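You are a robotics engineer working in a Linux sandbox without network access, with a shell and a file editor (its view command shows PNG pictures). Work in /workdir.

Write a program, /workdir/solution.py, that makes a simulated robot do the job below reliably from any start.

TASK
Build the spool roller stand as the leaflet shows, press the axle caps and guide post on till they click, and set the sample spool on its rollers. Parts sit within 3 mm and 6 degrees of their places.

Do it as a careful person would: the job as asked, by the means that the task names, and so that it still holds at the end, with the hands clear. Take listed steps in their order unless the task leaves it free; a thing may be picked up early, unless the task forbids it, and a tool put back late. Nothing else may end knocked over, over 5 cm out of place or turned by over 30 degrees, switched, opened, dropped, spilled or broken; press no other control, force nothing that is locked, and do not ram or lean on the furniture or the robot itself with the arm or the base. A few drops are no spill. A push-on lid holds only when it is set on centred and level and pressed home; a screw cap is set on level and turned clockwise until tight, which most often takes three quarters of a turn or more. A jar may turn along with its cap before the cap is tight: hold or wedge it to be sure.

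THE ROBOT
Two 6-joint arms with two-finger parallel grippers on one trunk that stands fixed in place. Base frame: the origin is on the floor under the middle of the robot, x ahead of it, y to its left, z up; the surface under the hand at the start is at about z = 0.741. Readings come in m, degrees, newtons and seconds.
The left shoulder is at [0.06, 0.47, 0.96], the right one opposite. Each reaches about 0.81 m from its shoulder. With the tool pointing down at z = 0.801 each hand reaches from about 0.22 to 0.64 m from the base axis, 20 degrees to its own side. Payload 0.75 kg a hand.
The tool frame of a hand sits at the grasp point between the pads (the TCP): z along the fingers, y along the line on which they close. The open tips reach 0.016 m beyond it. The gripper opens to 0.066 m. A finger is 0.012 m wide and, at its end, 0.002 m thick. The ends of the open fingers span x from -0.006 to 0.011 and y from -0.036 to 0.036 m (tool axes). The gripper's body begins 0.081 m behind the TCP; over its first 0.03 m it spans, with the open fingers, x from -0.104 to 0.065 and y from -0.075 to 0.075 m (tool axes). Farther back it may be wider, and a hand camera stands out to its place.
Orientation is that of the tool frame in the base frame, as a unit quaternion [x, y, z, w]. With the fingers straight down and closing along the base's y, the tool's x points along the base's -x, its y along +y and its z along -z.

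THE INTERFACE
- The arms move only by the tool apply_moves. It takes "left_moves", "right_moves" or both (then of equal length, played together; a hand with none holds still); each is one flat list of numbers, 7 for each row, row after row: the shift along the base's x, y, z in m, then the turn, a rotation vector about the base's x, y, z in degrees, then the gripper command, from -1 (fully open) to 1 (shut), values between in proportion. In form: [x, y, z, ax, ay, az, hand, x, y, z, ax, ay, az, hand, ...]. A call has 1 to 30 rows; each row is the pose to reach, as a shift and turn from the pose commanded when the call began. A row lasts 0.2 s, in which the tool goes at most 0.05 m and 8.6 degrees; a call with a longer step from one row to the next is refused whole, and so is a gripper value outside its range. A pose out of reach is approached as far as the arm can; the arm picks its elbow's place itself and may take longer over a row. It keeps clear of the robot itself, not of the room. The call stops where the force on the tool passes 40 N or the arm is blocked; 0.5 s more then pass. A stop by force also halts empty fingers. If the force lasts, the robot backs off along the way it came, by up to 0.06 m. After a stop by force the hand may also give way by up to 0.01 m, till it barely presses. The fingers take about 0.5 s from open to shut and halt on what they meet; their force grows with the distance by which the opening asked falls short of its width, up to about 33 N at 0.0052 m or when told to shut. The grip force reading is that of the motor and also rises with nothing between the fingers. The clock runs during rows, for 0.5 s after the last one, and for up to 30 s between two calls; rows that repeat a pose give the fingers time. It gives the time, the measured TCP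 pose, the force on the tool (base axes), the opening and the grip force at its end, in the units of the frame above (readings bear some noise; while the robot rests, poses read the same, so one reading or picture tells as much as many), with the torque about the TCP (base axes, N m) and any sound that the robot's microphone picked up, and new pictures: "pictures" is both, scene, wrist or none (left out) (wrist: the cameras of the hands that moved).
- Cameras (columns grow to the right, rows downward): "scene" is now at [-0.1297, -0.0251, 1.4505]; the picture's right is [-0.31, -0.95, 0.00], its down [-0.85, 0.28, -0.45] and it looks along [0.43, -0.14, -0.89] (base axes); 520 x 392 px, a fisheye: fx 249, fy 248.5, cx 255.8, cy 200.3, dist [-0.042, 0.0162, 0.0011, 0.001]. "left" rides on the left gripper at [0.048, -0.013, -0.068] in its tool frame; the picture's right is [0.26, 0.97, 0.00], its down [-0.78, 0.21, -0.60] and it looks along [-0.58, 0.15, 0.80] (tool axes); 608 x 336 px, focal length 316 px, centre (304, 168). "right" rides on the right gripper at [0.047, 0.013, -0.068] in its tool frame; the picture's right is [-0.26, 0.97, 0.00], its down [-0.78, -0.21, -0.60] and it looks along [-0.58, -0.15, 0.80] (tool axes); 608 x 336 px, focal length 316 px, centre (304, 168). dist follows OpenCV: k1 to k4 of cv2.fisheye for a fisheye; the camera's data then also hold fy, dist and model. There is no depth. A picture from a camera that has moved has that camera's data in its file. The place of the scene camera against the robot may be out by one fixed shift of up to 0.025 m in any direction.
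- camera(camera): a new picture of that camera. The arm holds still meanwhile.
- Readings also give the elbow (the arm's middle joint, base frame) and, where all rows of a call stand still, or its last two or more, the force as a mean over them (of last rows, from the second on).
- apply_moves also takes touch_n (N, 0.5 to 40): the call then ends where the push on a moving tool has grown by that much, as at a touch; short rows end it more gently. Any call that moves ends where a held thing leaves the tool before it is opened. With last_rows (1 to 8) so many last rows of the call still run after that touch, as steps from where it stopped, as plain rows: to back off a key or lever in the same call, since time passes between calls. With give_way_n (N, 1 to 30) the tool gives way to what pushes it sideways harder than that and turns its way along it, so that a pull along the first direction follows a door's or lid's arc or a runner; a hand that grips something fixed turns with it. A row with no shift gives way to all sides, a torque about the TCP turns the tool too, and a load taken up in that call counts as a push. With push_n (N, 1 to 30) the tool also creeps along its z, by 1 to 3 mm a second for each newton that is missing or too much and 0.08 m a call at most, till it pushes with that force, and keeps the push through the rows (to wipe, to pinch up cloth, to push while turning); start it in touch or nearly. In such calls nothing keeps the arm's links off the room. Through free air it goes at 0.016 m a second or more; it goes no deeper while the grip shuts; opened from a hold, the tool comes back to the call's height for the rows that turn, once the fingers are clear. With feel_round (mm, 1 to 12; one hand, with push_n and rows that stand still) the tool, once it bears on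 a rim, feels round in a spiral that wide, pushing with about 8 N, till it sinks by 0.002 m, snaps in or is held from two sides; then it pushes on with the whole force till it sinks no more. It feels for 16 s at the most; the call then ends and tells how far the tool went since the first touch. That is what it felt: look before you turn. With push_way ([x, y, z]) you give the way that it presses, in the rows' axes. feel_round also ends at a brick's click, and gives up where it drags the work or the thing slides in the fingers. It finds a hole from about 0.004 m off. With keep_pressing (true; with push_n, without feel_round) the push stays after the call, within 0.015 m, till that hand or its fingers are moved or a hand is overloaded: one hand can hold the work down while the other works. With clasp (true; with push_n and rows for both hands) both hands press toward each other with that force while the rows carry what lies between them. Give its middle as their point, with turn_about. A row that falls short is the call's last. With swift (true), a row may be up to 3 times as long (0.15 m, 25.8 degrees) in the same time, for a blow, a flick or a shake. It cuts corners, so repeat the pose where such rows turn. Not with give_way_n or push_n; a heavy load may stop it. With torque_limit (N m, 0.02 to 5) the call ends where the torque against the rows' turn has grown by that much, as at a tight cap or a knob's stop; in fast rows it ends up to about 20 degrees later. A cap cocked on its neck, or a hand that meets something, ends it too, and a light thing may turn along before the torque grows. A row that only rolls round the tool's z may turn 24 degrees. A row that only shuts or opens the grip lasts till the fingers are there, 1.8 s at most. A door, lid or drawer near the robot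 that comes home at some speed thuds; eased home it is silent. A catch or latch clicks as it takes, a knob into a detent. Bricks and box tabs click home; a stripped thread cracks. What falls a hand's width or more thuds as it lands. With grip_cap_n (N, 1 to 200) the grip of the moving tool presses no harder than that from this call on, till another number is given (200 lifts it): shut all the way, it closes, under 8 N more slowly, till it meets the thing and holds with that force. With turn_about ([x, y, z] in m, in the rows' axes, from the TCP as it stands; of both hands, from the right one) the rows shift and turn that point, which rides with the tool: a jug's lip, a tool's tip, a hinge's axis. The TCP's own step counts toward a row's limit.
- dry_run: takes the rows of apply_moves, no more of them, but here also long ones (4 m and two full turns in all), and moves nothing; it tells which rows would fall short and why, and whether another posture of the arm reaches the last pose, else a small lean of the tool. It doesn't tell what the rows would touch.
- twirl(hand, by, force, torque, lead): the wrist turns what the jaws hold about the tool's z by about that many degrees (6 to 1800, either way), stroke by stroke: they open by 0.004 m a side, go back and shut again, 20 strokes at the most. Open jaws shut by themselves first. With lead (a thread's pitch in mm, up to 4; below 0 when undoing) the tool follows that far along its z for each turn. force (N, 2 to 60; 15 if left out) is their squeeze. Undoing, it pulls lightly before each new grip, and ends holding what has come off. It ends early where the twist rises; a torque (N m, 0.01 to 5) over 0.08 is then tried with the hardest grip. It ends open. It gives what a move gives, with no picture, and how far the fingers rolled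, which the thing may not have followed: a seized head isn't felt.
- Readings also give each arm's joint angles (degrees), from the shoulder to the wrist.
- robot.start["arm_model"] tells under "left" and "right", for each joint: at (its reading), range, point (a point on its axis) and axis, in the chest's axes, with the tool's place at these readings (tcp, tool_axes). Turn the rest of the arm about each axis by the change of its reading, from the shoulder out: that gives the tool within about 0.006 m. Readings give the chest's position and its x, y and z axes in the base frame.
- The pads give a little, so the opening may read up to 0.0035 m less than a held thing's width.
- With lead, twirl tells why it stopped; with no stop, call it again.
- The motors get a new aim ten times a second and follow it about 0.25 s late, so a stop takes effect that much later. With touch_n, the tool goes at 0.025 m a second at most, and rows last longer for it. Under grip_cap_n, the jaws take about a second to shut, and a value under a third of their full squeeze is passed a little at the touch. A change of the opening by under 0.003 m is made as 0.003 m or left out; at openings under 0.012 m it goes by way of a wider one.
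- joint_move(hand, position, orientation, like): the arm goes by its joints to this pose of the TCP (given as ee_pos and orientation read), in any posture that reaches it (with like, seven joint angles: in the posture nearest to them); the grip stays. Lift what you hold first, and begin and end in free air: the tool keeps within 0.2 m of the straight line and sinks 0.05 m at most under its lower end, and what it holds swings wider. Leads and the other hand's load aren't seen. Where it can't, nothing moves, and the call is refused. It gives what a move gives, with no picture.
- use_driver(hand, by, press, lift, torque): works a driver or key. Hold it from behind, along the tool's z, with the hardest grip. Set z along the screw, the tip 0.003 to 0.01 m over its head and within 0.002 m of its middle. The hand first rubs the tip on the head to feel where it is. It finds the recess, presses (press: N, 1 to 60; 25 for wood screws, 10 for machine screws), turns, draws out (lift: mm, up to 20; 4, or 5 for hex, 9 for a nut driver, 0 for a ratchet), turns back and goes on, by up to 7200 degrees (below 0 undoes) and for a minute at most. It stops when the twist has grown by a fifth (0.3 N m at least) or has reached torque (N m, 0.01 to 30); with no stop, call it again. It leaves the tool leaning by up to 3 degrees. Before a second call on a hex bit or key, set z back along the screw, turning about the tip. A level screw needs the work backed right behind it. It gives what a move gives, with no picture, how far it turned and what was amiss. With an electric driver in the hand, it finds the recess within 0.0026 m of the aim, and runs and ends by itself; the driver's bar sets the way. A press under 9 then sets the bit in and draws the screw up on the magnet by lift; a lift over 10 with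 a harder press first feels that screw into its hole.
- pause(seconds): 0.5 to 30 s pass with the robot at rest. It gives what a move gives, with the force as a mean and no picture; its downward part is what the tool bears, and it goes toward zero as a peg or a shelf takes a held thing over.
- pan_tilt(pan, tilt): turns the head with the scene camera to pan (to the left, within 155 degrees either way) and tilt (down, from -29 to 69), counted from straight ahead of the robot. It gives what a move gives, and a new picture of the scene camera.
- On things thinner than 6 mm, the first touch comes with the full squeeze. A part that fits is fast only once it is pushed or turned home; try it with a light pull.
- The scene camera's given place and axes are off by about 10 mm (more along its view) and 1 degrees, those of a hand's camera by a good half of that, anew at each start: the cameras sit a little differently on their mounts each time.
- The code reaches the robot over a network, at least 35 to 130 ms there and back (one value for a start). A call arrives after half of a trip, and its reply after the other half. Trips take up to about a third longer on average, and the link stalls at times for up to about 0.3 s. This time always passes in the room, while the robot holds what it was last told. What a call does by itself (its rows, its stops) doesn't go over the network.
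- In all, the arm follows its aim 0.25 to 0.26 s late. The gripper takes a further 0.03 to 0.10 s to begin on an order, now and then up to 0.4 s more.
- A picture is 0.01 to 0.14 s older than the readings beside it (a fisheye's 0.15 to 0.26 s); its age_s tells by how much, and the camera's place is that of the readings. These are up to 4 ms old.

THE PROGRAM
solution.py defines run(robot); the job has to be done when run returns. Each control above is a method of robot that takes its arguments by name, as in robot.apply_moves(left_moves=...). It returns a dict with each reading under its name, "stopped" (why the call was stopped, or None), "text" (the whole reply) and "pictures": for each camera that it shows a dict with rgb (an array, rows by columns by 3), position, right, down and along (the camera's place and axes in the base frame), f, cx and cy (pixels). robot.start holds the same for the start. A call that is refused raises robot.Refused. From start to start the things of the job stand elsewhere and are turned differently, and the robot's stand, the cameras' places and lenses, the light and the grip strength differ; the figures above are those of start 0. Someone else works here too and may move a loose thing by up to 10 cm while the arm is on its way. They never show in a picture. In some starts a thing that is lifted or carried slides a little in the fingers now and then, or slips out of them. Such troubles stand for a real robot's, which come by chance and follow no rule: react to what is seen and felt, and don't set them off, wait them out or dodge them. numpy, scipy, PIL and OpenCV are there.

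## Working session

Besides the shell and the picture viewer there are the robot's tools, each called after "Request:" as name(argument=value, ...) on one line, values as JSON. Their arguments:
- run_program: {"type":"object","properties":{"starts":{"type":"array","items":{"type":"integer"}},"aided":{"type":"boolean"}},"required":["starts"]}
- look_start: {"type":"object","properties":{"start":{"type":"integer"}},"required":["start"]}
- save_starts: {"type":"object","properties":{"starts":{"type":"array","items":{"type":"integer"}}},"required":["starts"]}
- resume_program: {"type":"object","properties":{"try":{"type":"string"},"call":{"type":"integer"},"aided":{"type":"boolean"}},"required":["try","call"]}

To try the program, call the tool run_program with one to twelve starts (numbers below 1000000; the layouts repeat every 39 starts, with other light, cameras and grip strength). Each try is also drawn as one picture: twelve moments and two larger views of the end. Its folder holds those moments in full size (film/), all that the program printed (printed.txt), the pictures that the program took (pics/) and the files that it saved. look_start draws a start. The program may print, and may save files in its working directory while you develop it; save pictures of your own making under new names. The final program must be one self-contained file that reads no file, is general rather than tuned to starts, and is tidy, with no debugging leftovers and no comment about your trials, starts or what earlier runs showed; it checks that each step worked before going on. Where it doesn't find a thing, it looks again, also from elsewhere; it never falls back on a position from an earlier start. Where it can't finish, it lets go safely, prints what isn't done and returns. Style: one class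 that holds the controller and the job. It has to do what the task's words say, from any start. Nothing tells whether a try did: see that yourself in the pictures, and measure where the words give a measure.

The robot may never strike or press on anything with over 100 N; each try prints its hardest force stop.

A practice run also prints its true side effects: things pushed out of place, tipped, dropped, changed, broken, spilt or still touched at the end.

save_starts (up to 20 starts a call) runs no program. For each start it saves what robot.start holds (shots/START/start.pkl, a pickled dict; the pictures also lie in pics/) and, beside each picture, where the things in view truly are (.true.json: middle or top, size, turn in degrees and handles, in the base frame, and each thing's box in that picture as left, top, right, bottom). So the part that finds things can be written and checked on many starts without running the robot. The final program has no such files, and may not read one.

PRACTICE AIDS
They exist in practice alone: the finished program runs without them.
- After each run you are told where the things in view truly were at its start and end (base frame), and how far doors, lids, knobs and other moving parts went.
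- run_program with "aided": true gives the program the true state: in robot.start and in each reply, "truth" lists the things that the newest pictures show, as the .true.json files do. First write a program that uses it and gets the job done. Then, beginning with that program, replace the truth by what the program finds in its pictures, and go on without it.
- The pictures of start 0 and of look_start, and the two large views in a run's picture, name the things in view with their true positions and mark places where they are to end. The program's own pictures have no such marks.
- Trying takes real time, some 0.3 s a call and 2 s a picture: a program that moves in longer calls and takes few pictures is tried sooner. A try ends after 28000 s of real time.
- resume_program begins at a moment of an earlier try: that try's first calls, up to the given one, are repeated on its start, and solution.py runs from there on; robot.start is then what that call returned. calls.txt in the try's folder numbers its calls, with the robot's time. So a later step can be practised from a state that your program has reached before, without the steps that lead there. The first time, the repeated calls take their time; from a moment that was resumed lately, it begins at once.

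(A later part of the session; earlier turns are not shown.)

View /workdir/v/a.png

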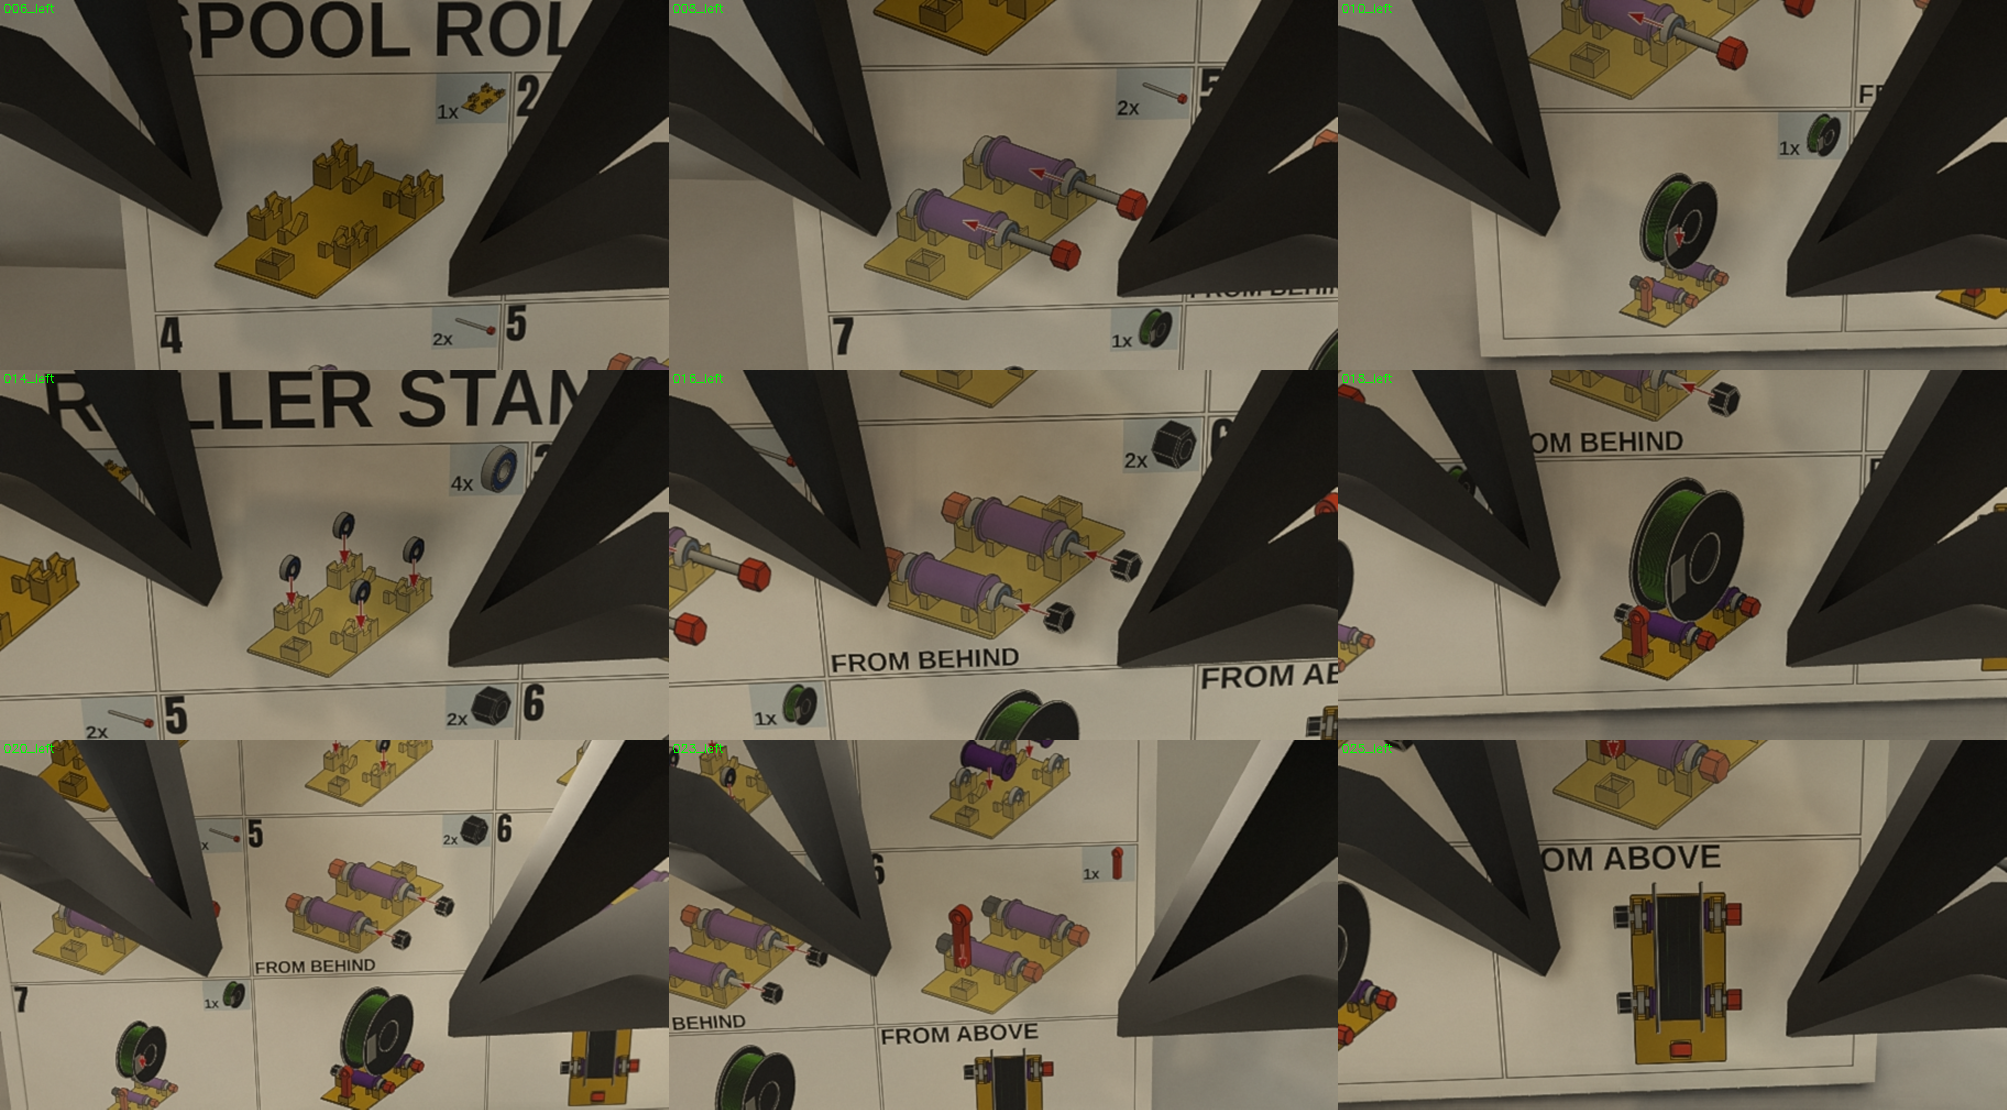

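```bash
cd /workdir && python3 tools/lay.py 20; cat > tools/e1.py <<'E'
def run(robot):
    e=Ex(robot)
    h='right'
    T=robot.start['truth']
    get=lambda n:[t for t in T if n in t['name']]
    e.go('left',[0.33,0.35,1.05],DOWN)
    B=get('stand base')[0]; C=np.array(B['centre']); Y=rz(B['yaw'])
    def view(t,az,el,dist,name):
        d=rz(az).apply([np.cos(np.radians(el)),0,-np.sin(np.radians(el))])
        p,R=e.campose(h,t-d*dist,t,rz(az).apply([1,0,0.5]))
        if e.reach(h,p,R)>0.59: print('far',name,az,el); return
        p0,R0=e.cmd[h]
        e.go(h,[p0[0],p0[1],max(p0[2],0.92)],R0)
        e.go(h,[p[0],p[1],max(p[2],0.92)],R)
        e.go(h,p,R,hold=1); r=e.snap(h,name); print(name,az,el,p,e.pos(h)-p,e.last['right_joint angles'])
    for az,el in ((6,89),(6,60),(-40,55),(-84,60),(-84,89),(50,55),(96,60)):
        view(C,az,el,0.17,'base')
    for yy in (0.06,0.02,-0.06):
        view(C+Y.apply([0,-yy,0]),6,89,0.125,'base')
        view(C+Y.apply([0,-yy,0]),6,50,0.125,'base')
        view(C+Y.apply([0,-yy,0]),-84,89,0.125,'base')
    view(C,6,25,0.17,'base')
    e.save()
E
cat tools/exlib.py tools/e1.py > solution.py;  python3 tools/mont.py v/a.png 3 1 0 shots/20/pics/*.png shots/21/pics/*.png
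```

```text
--- 20
axle rack [0.296, -0.51, 0.74] [0.15, 0.25, 0.019] -138.0 0 [0.731, 0.75] 
bearing rack [0.614, -0.2, 0.741] [0.15, 0.26, 0.021] -119.0 0 [0.731, 0.752] 
black axle cap [0.484, -0.059, 0.739] [0.017, 0.02, 0.014] 63.0 90 [0.731, 0.748] 
black axle cap [0.391, -0.17, 0.739] [0.017, 0.02, 0.014] 24.0 90 [0.731, 0.748] 
blue bearing [0.539, -0.118, 0.751] [0.022, 0.022, 0.007] 151.0 90 [0.74, 0.762] 
blue bearing [0.504, -0.181, 0.751] [0.022, 0.022, 0.007] 151.0 90 [0.74, 0.762] 
blue bearing [0.596, -0.149, 0.751] [0.022, 0.022, 0.007] 151.0 90 [0.74, 0.762] 
filament guide post [0.314, -0.294, 0.764] [0.02, 0.012, 0.067] -149.0 0 [0.731, 0.798] 
flanged roller [0.64, -0.214, 0.753] [0.03, 0.03, 0.056] 151.0 90 [0.738, 0.768] 
flanged roller [0.702, -0.247, 0.753] [0.03, 0.03, 0.056] 151.0 90 [0.738, 0.768] 
planet gear [0.266, -0.723, 0.743] [0.041, 0.041, 0.025] -120.0 0 [0.731, 0.756] 
planet gear [0.185, -0.728, 0.743] [0.041, 0.041, 0.025] -134.0 0 [0.731, 0.756] 
roller stand base [0.472, -0.408, 0.743] [0.086, 0.16, 0.025] -84.0 0 [0.731, 0.756] 
roller stand leaflet [0.706, -0.593, 0.863] [0.42, 0.193, 0.265] -133.0 0 [0.731, 0.996] 
small sample spool [0.332, -0.55, 0.805] [0.14, 0.14, 0.045] -48.0 90 [0.733, 0.877] 
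steel axle [0.257, -0.471, 0.749] [0.017, 0.02, 0.112] -50.0 90 [0.74, 0.758] 
```

View /workdir/v/a.png

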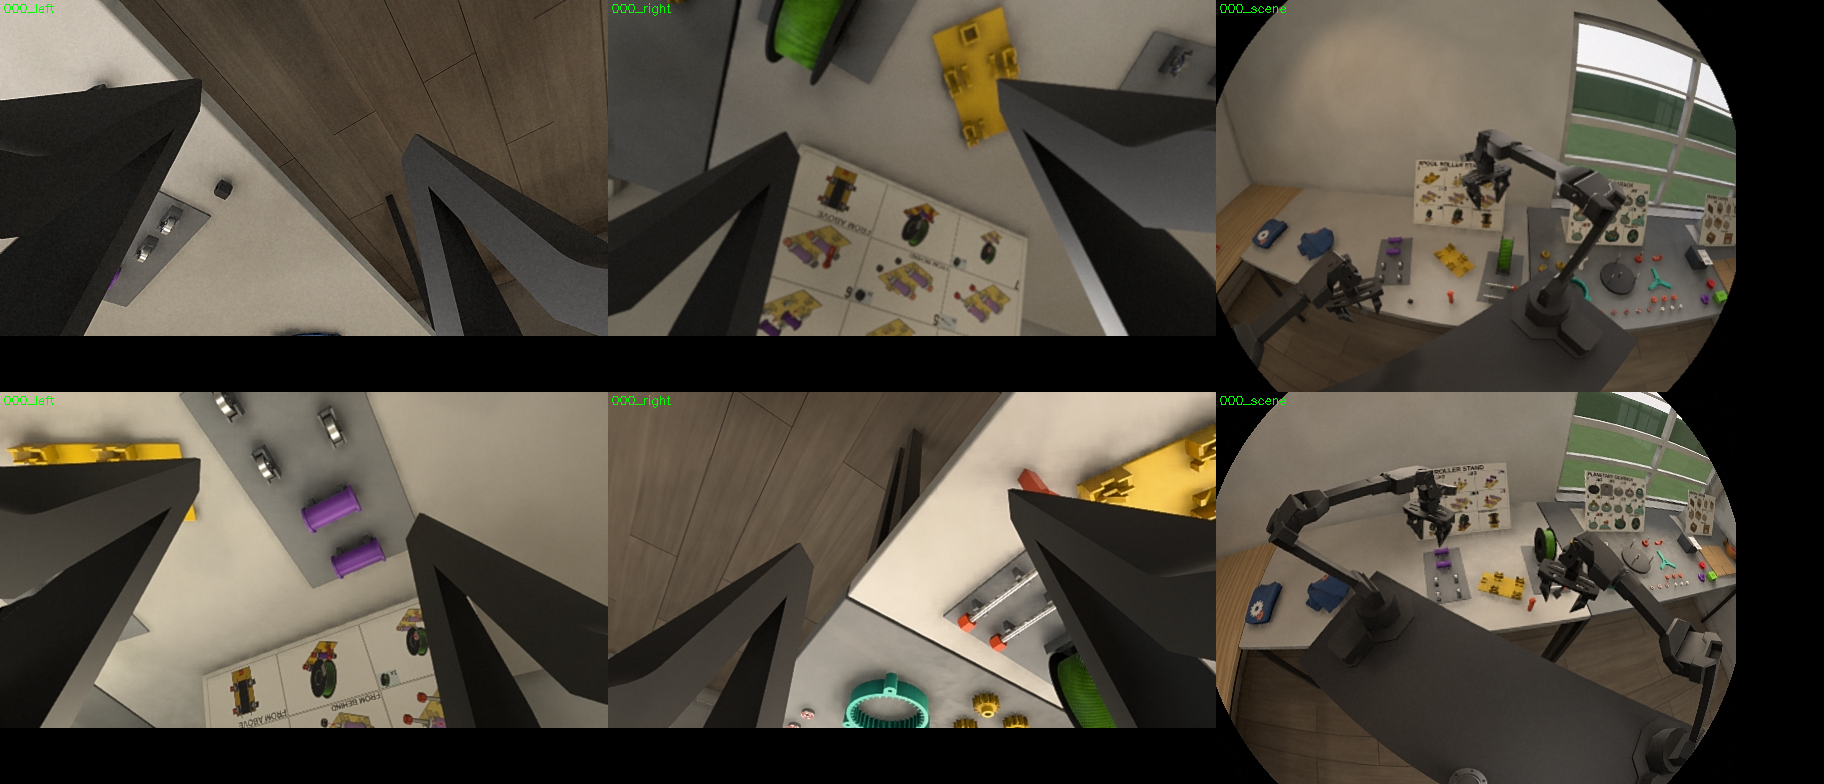

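Request:
save_starts(starts=[59,98,137,176,215,60,99,138,177,216])

```text
shots/59: start.pkl, pics/000_scene.true.json, pics/000_right.true.json, pics/000_left.true.json
shots/98: start.pkl, pics/000_scene.true.json, pics/000_right.true.json, pics/000_left.true.json
shots/137: start.pkl, pics/000_scene.true.json, pics/000_right.true.json, pics/000_left.true.json
shots/176: start.pkl, pics/000_scene.true.json, pics/000_right.true.json, pics/000_left.true.json
shots/215: start.pkl, pics/000_scene.true.json, pics/000_right.true.json, pics/000_left.true.json
shots/60: start.pkl, pics/000_scene.true.json, pics/000_right.true.json, pics/000_left.true.json
shots/99: start.pkl, pics/000_scene.true.json, pics/000_right.true.json, pics/000_left.true.json
shots/138: start.pkl, pics/000_scene.true.json, pics/000_right.true.json, pics/000_left.true.json
shots/177: start.pkl, pics/000_scene.true.json, pics/000_right.true.json, pics/000_left.true.json
shots/216: start.pkl, pics/000_scene.true.json, pics/000_right.true.json, pics/000_left.true.json
```

```bash
cd /workdir && python3 tools/mont.py v/a.png 3 1 0 shots/{59,98,137,176,215}/pics/000_right.png shots/{60,99,138,177,216}/pics/000_left.png; for s in 0 1 2 3 4 5 59 98; do cat shots/$s/pics/000_right.json | sed 's/.*"f"/f/'; cat shots/$s/pics/000_left.json | sed 's/.*"f"/f/'; cat shots/$s/pics/000_scene.json| sed 's/"right.*"f"/f/'; echo; done
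```

```text
f: 315.5, "cx": 304.0, "cy": 168.0, "age_s": 0.013}f: 315.5, "cx": 304.0, "cy": 168.0, "age_s": 0.025}{"position": [-0.1297, -0.0251, 1.4505], f: 249.0, "cx": 255.8, "cy": 200.3, "fy": 248.5, "dist": [-0.042, 0.0162, 0.0011, 0.001], "model": "fisheye", "age_s": 0.164}
f: 315.5, "cx": 304.0, "cy": 168.0, "age_s": 0.023}f: 315.5, "cx": 304.0, "cy": 168.0, "age_s": 0.052}{"position": [-0.104, 0.0416, 1.4828], f: 249.0, "cx": 255.8, "cy": 200.3, "fy": 248.5, "dist": [-0.042, 0.0162, 0.0011, 0.001], "model": "fisheye", "age_s": 0.232}
f: 315.5, "cx": 304.0, "cy": 168.0, "age_s": 0.035}f: 315.5, "cx": 304.0, "cy": 168.0, "age_s": 0.034}{"position": [-0.1193, 0.0482, 1.4682], f: 249.0, "cx": 255.8, "cy": 200.3, "fy": 248.5, "dist": [-0.042, 0.0162, 0.0011, 0.001], "model": "fisheye", "age_s": 0.231}
f: 315.5, "cx": 304.0, "cy": 168.0, "age_s": 0.023}f: 315.5, "cx": 304.0, "cy": 168.0, "age_s": 0.043}{"position": [-0.1369, 0.0065, 1.4428], f: 249.0, "cx": 255.8, "cy": 200.3, "fy": 248.5, "dist": [-0.042, 0.0162, 0.0011, 0.001], "model": "fisheye", "age_s": 0.242}
f: 315.5, "cx": 304.0, "cy": 168.0, "age_s": 0.051}f: 315.5, "cx": 304.0, "cy": 168.0, "age_s": 0.033}{"position": [-0.1296, -0.0025, 1.4474], f: 249.0, "cx": 255.8, "cy": 200.3, "fy": 248.5, "dist": [-0.042, 0.0162, 0.0011, 0.001], "model": "fisheye", "age_s": 0.174}
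f: 315.5, "cx": 304.0, "cy": 168.0, "age_s": 0.035}f: 315.5, "cx": 304.0, "cy": 168.0, "age_s": 0.043}{"position": [-0.1286, 0.0428, 1.4572], f: 249.0, "cx": 255.8, "cy": 200.3, "fy": 248.5, "dist": [-0.042, 0.0162, 0.0011, 0.001], "model": "fisheye", "age_s": 0.17}
f: 315.5, "cx": 304.0, "cy": 168.0, "age_s": 0.026}f: 315.5, "cx": 304.0, "cy": 168.0, "age_s": 0.044}{"position": [-0.1149, -0.0841, 1.5103], f: 249.0, "cx": 255.8, "cy": 200.3, "fy": 248.5, "dist": [-0.042, 0.0162, 0.0011, 0.001], "model": "fisheye", "age_s": 0.207}
f: 315.5, "cx": 304.0, "cy": 168.0, "age_s": 0.108}f: 315.5, "cx": 304.0, "cy": 168.0, "age_s": 0.129}{"position": [-0.099, -0.0675, 1.5186], f: 249.0, "cx": 255.8, "cy": 200.3, "fy": 248.5, "dist": [-0.042, 0.0162, 0.0011, 0.001], "model": "fisheye", "age_s": 0.218}
```

View /workdir/v/a.png

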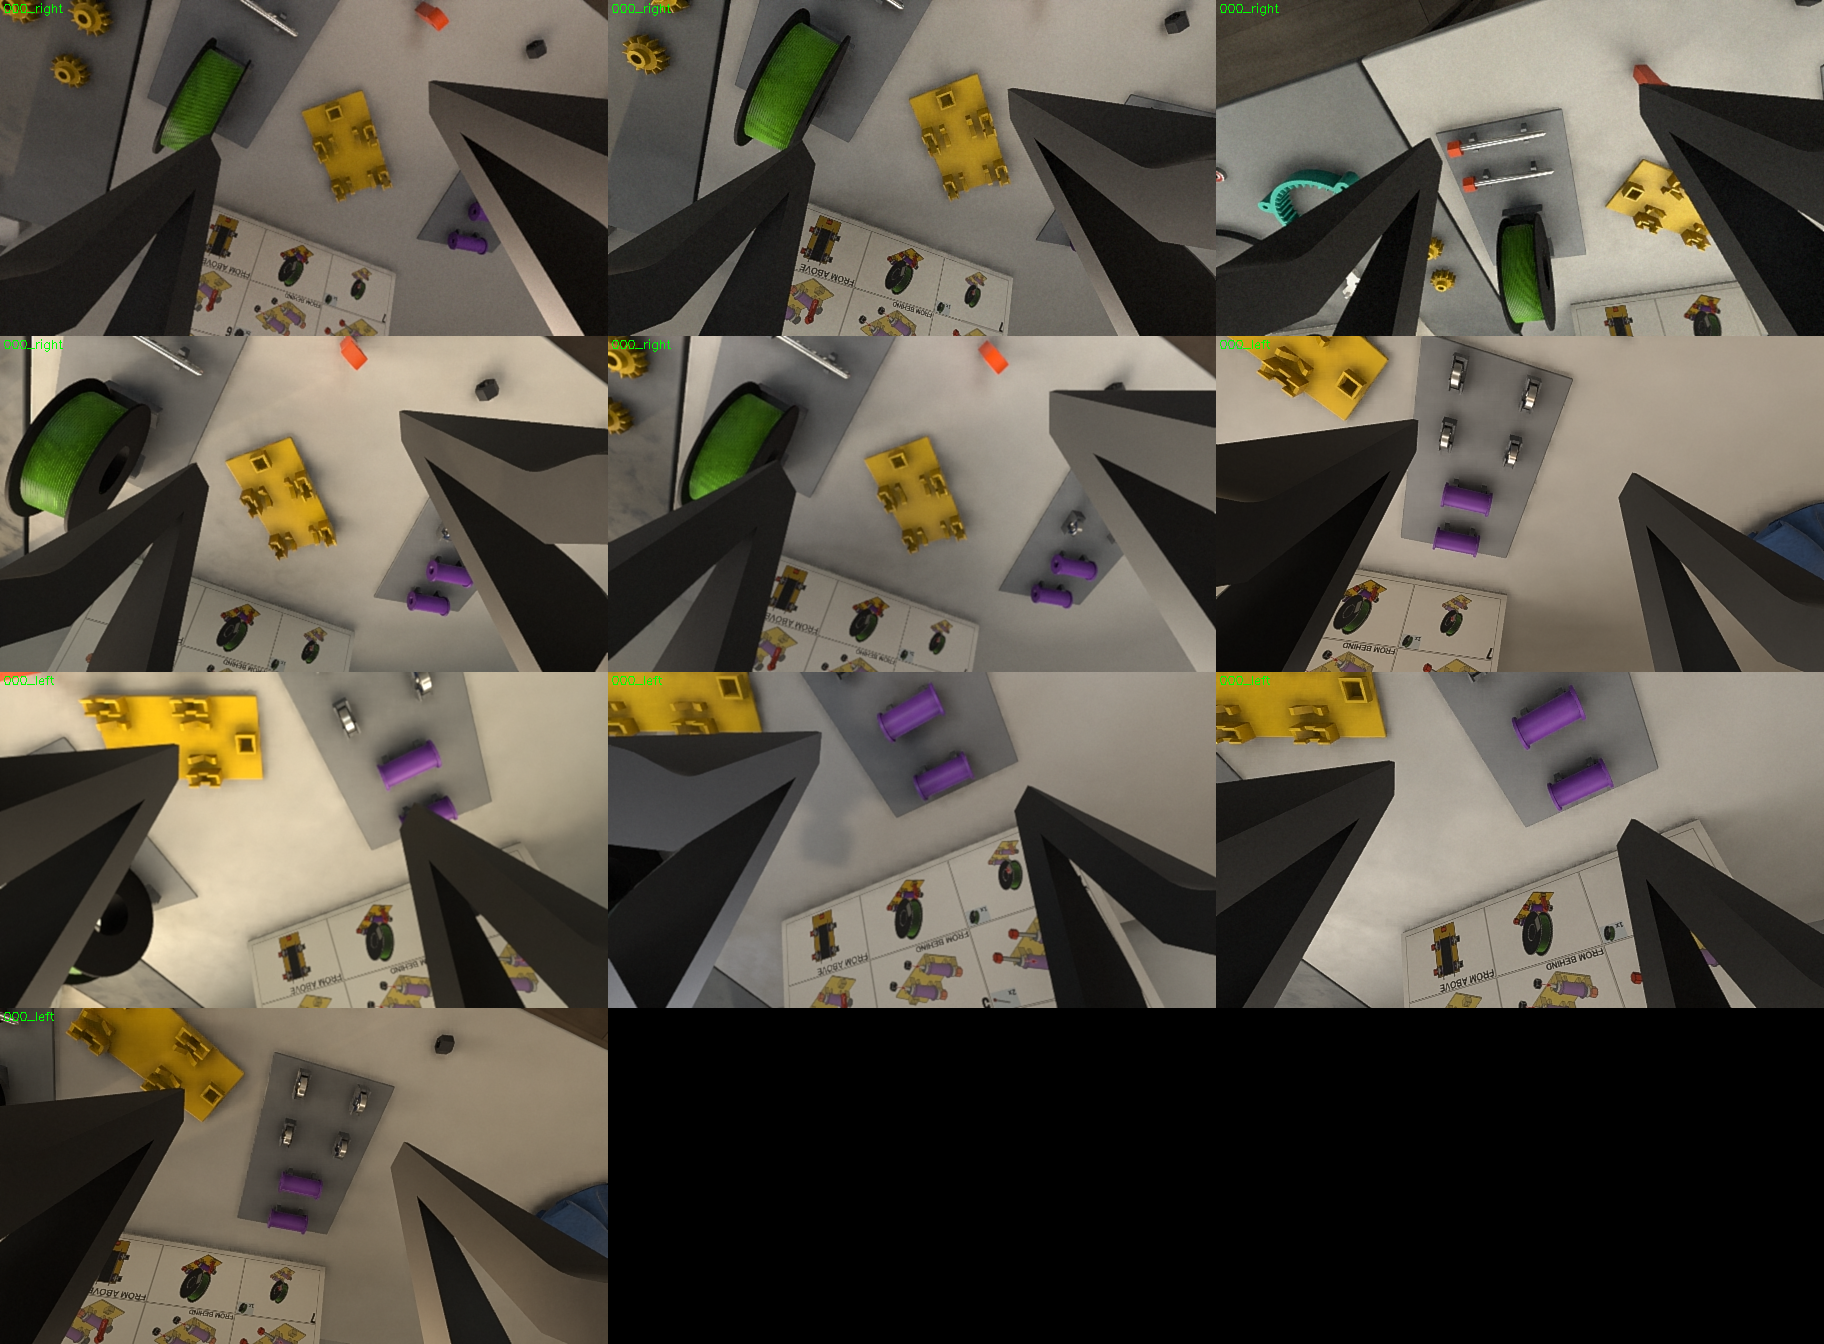

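```bash
cd /workdir && cat > tools/lay2.py <<'E'
import sys; sys.path.insert(0,'tools')
from lay import things
for s in map(int,sys.argv[1:]):
    T=things(s)
    o=f'{s:3d} '
    for n,k in (('roller stand base','B'),('bearing rack','BR'),('axle rack','AR'),('filament guide post','P'),('black axle cap','C')):
        for t in T:
            if t['name']==n: o+=f"{k}({t['centre'][0]:.2f},{t['centre'][1]:+.2f},{t['yaw']:4.0f}) "
    print(o, [t['foot_top_z'][0] for t in T if t['name']=='roller stand base'])
E
python3 tools/lay2.py 20 59 98 137 176 215 21 60 99 138 177 216
```

```text
 20 B(0.47,-0.41, -84) BR(0.61,-0.20,-119) AR(0.30,-0.51,-138) P(0.31,-0.29,-149) C(0.48,-0.06,  63) C(0.39,-0.17,  24)  [0.731]
 59 B(0.47,-0.41, -84) BR(0.61,-0.20,-119) AR(0.30,-0.51,-138) P(0.31,-0.29,-149) C(0.48,-0.06,  63) C(0.39,-0.17,  24)  [0.734]
 98 B(0.47,-0.41, -84) BR(0.61,-0.20,-119) AR(0.30,-0.51,-138) P(0.31,-0.29,-149) C(0.48,-0.06,  63) C(0.39,-0.17,  24)  [0.732]
137 B(0.62,+0.05, -39) BR(0.57,+0.29, -74) AR(0.57,-0.15, -93) P(0.43,+0.01,-104) C(0.40,+0.16,  69)  [0.744]
176 B(0.47,-0.41, -84) BR(0.61,-0.20,-119) AR(0.30,-0.51,-138) P(0.31,-0.29,-149) C(0.48,-0.06,  63) C(0.39,-0.17,  24)  [0.73]
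215 B(0.47,-0.41, -84) BR(0.61,-0.20,-119) AR(0.30,-0.51,-138) P(0.31,-0.29,-149) C(0.48,-0.06,  63) C(0.39,-0.17,  24)  [0.734]
 21 B(0.40,+0.23,-166) BR(0.35,+0.44, -48) AR(0.57,+0.12, -55) P(0.36,+0.10, -40)  [0.736]
 60 B(0.41,-0.02, 149) BR(0.52,+0.17, -93) AR(0.45,-0.21,-100) P(0.29,-0.08, -85)  [0.735]
 99 B(0.40,+0.23,-166) BR(0.35,+0.44, -48) AR(0.57,+0.12, -55) P(0.36,+0.10, -40)  [0.748]
138 B(0.40,+0.23,-166) BR(0.35,+0.44, -48) P(0.36,+0.10, -40)  [0.75]
177 B(0.40,+0.23,-166) BR(0.35,+0.44, -48) AR(0.57,+0.12, -55) P(0.36,+0.10, -40)  [0.745]
216 B(0.41,-0.02, 149) BR(0.52,+0.17, -93) AR(0.45,-0.21,-100) P(0.29,-0.08, -85) C(0.33,+0.28,  97) C(0.30,+0.17,  61)  [0.735]
```

Request:
run_program(starts=[176], aided=true)

```text
start 176: the program ran to its end; ended at 95 s after 65 calls; force stops 0; side effects: none; picture: runs/008_start176/film.png
truly, at the start (base frame, m): roller stand base middle [0.472, -0.408, 0.743], turned -84.0 degrees; blue bearing middle [0.539, -0.118, 0.75], turned 151.0 degrees; blue bearing middle [0.596, -0.149, 0.75], turned 151.0 degrees; blue bearing middle [0.561, -0.212, 0.75], turned 151.0 degrees; flanged roller middle [0.64, -0.214, 0.752], turned 151.0 degrees; flanged roller middle [0.702, -0.247, 0.752], turned 151.0 degrees; steel axle middle [0.222, -0.432, 0.748], turned -50.0 degrees; steel axle middle [0.257, -0.471, 0.748], turned -50.0 degrees; small sample spool middle [0.332, -0.55, 0.804], turned -48.0 degrees; black axle cap middle [0.484, -0.059, 0.739], turned 63.0 degrees; black axle cap middle [0.391, -0.17, 0.739], turned 24.0 degrees; filament guide post middle [0.314, -0.294, 0.764], turned -149.0 degrees; axle rack middle [0.296, -0.51, 0.74], turned -138.0 degrees; bearing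 rack middle [0.614, -0.2, 0.741], turned -119.0 degrees; planet gear middle [0.219, -0.657, 0.743], turned -127.0 degrees
truly, at the end (base frame, m): roller stand base middle [0.472, -0.408, 0.743], turned -84.0 degrees; blue bearing middle [0.539, -0.118, 0.75], turned 151.0 degrees; blue bearing middle [0.596, -0.149, 0.75], turned 151.0 degrees; flanged roller middle [0.64, -0.214, 0.752], turned 151.0 degrees; flanged roller middle [0.702, -0.247, 0.752], turned 151.0 degrees; steel axle middle [0.222, -0.432, 0.748], turned -50.0 degrees; steel axle middle [0.257, -0.471, 0.748], turned -50.0 degrees; small sample spool middle [0.332, -0.55, 0.804], turned -48.0 degrees; black axle cap middle [0.484, -0.059, 0.739], turned 63.0 degrees; black axle cap middle [0.391, -0.17, 0.739], turned 24.0 degrees; filament guide post middle [0.314, -0.294, 0.764], turned -149.0 degrees; axle rack middle [0.296, -0.51, 0.74], turned -138.0 degrees; planet gear middle [0.219, -0.657, 0.743], turned -127.0 degrees; bearing rack middle [0.614, -0.2, 0.741], turned -119.0 degrees; planet gear middle [0.266, -0.723, 0.743], turned -120.0 degrees; roller stand leaflet middle [0.706, -0.593, 0.863], turned -133.0 degrees
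base 6 89 [ 0.469  -0.4089  0.8293] [-0.0008  0.0022  0.0023] [8.1, 46.5, 0.0, 69.0, 1.5, 100.1, -13.0]
base 6 60 [ 0.4278 -0.4133  0.817 ] [ 0.001  -0.0011  0.0016] [8.1, 22.5, 0.0, 108.6, 1.0, 55.5, -12.9]
base -40 55 [ 0.4327 -0.3758  0.8128] [ 0.0009 -0.0008  0.0018] [13.4, 21.7, 0.0, 110.8, 1.6, 48.2, 37.8]
base -84 60 [ 0.4667 -0.3638  0.817 ] [-0.0002  0.0019  0.0005] [12.2, 25.9, 0.0, 102.9, 7.4, 50.9, 76.6]
base -84 89 [ 0.4711 -0.405   0.8293] [0.0007 0.0013 0.0034] [-6.4, 29.4, 0.0, 101.3, 38.5, 63.9, 40.9]
base 50 55 [ 0.4398 -0.4473  0.8128] [-0.0007 -0.0011  0.0024] [3.5, 21.2, 0.0, 111.4, -0.6, 48.9, -60.8]
base 96 60 [ 0.4773 -0.4522  0.817 ] [-0.0008 -0.0018  0.    ] [5.1, 26.0, 0.0, 102.7, -7.7, 52.3, -100.8]
base 6 89 [ 0.4101 -0.4151  0.7843] [ 0.0009 -0.0009  0.0019] [7.8, 41.6, 0.0, 89.1, 1.6, 84.8, -13.2]
base 6 50 [ 0.3848 -0.4178  0.7737] [0.0003 0.0003 0.0034] [9.0, 18.3, 0.0, 128.1, 0.7, 30.0, -12.6]
base -84 89 [ 0.4115 -0.4121  0.7843] [-0.0002  0.0025  0.0025] [-8.4, 28.4, 0.0, 116.5, 43.2, 54.1, 28.7]
base 6 89 [ 0.4499 -0.4109  0.7843] [-0.0007 -0.0014  0.0007] [7.6, 48.0, 0.0, 76.4, 1.6, 91.5, -13.1]
base 6 50 [ 0.4246 -0.4136  0.7737] [ 0.     -0.0016  0.0021] [8.5, 23.3, 0.0, 118.9, 0.3, 34.7, -12.5]
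base -84 89 [ 0.4513 -0.4079  0.7843] [-0.0016  0.0026  0.0044] [-6.9, 32.5, 0.0, 107.1, 41.4, 57.4, 33.8]
far base 6 89
base 6 50 [ 0.5041 -0.4052  0.7737] [ 0.0003 -0.0011  0.0028] [8.1, 33.5, 0.0, 98.8, 0.2, 44.4, -12.7]
base -84 89 [ 0.5308 -0.3995  0.7843] [-0.0017  0.0022  0.0005] [-4.9, 43.5, 0.0, 85.2, 38.3, 64.8, 43.1]
STOP None ["right hand out of reach, approached as far as the arm can: row 4 (row 4: the arm can't take that pose from this posture; short by 0.005 m and 0.0 degrees)"]
base 6 25 [ 0.3936 -0.4169  0.7781] [ 0.001  -0.0005  0.0383] [9.8, 6.5, 0.0, 143.3, -37.3, 2.3, 25.7]
```

```bash
cd /workdir && L=($(ls runs/008_start176/pics/*_right.png | tail -n +2)); python3 tools/mont.py v/a.png 2 1.6 0 ${L[@]:0:8};  python3 tools/mont.py v/b.png 2 1.6 0 ${L[@]:8:8}
```

```text
(no output)
```

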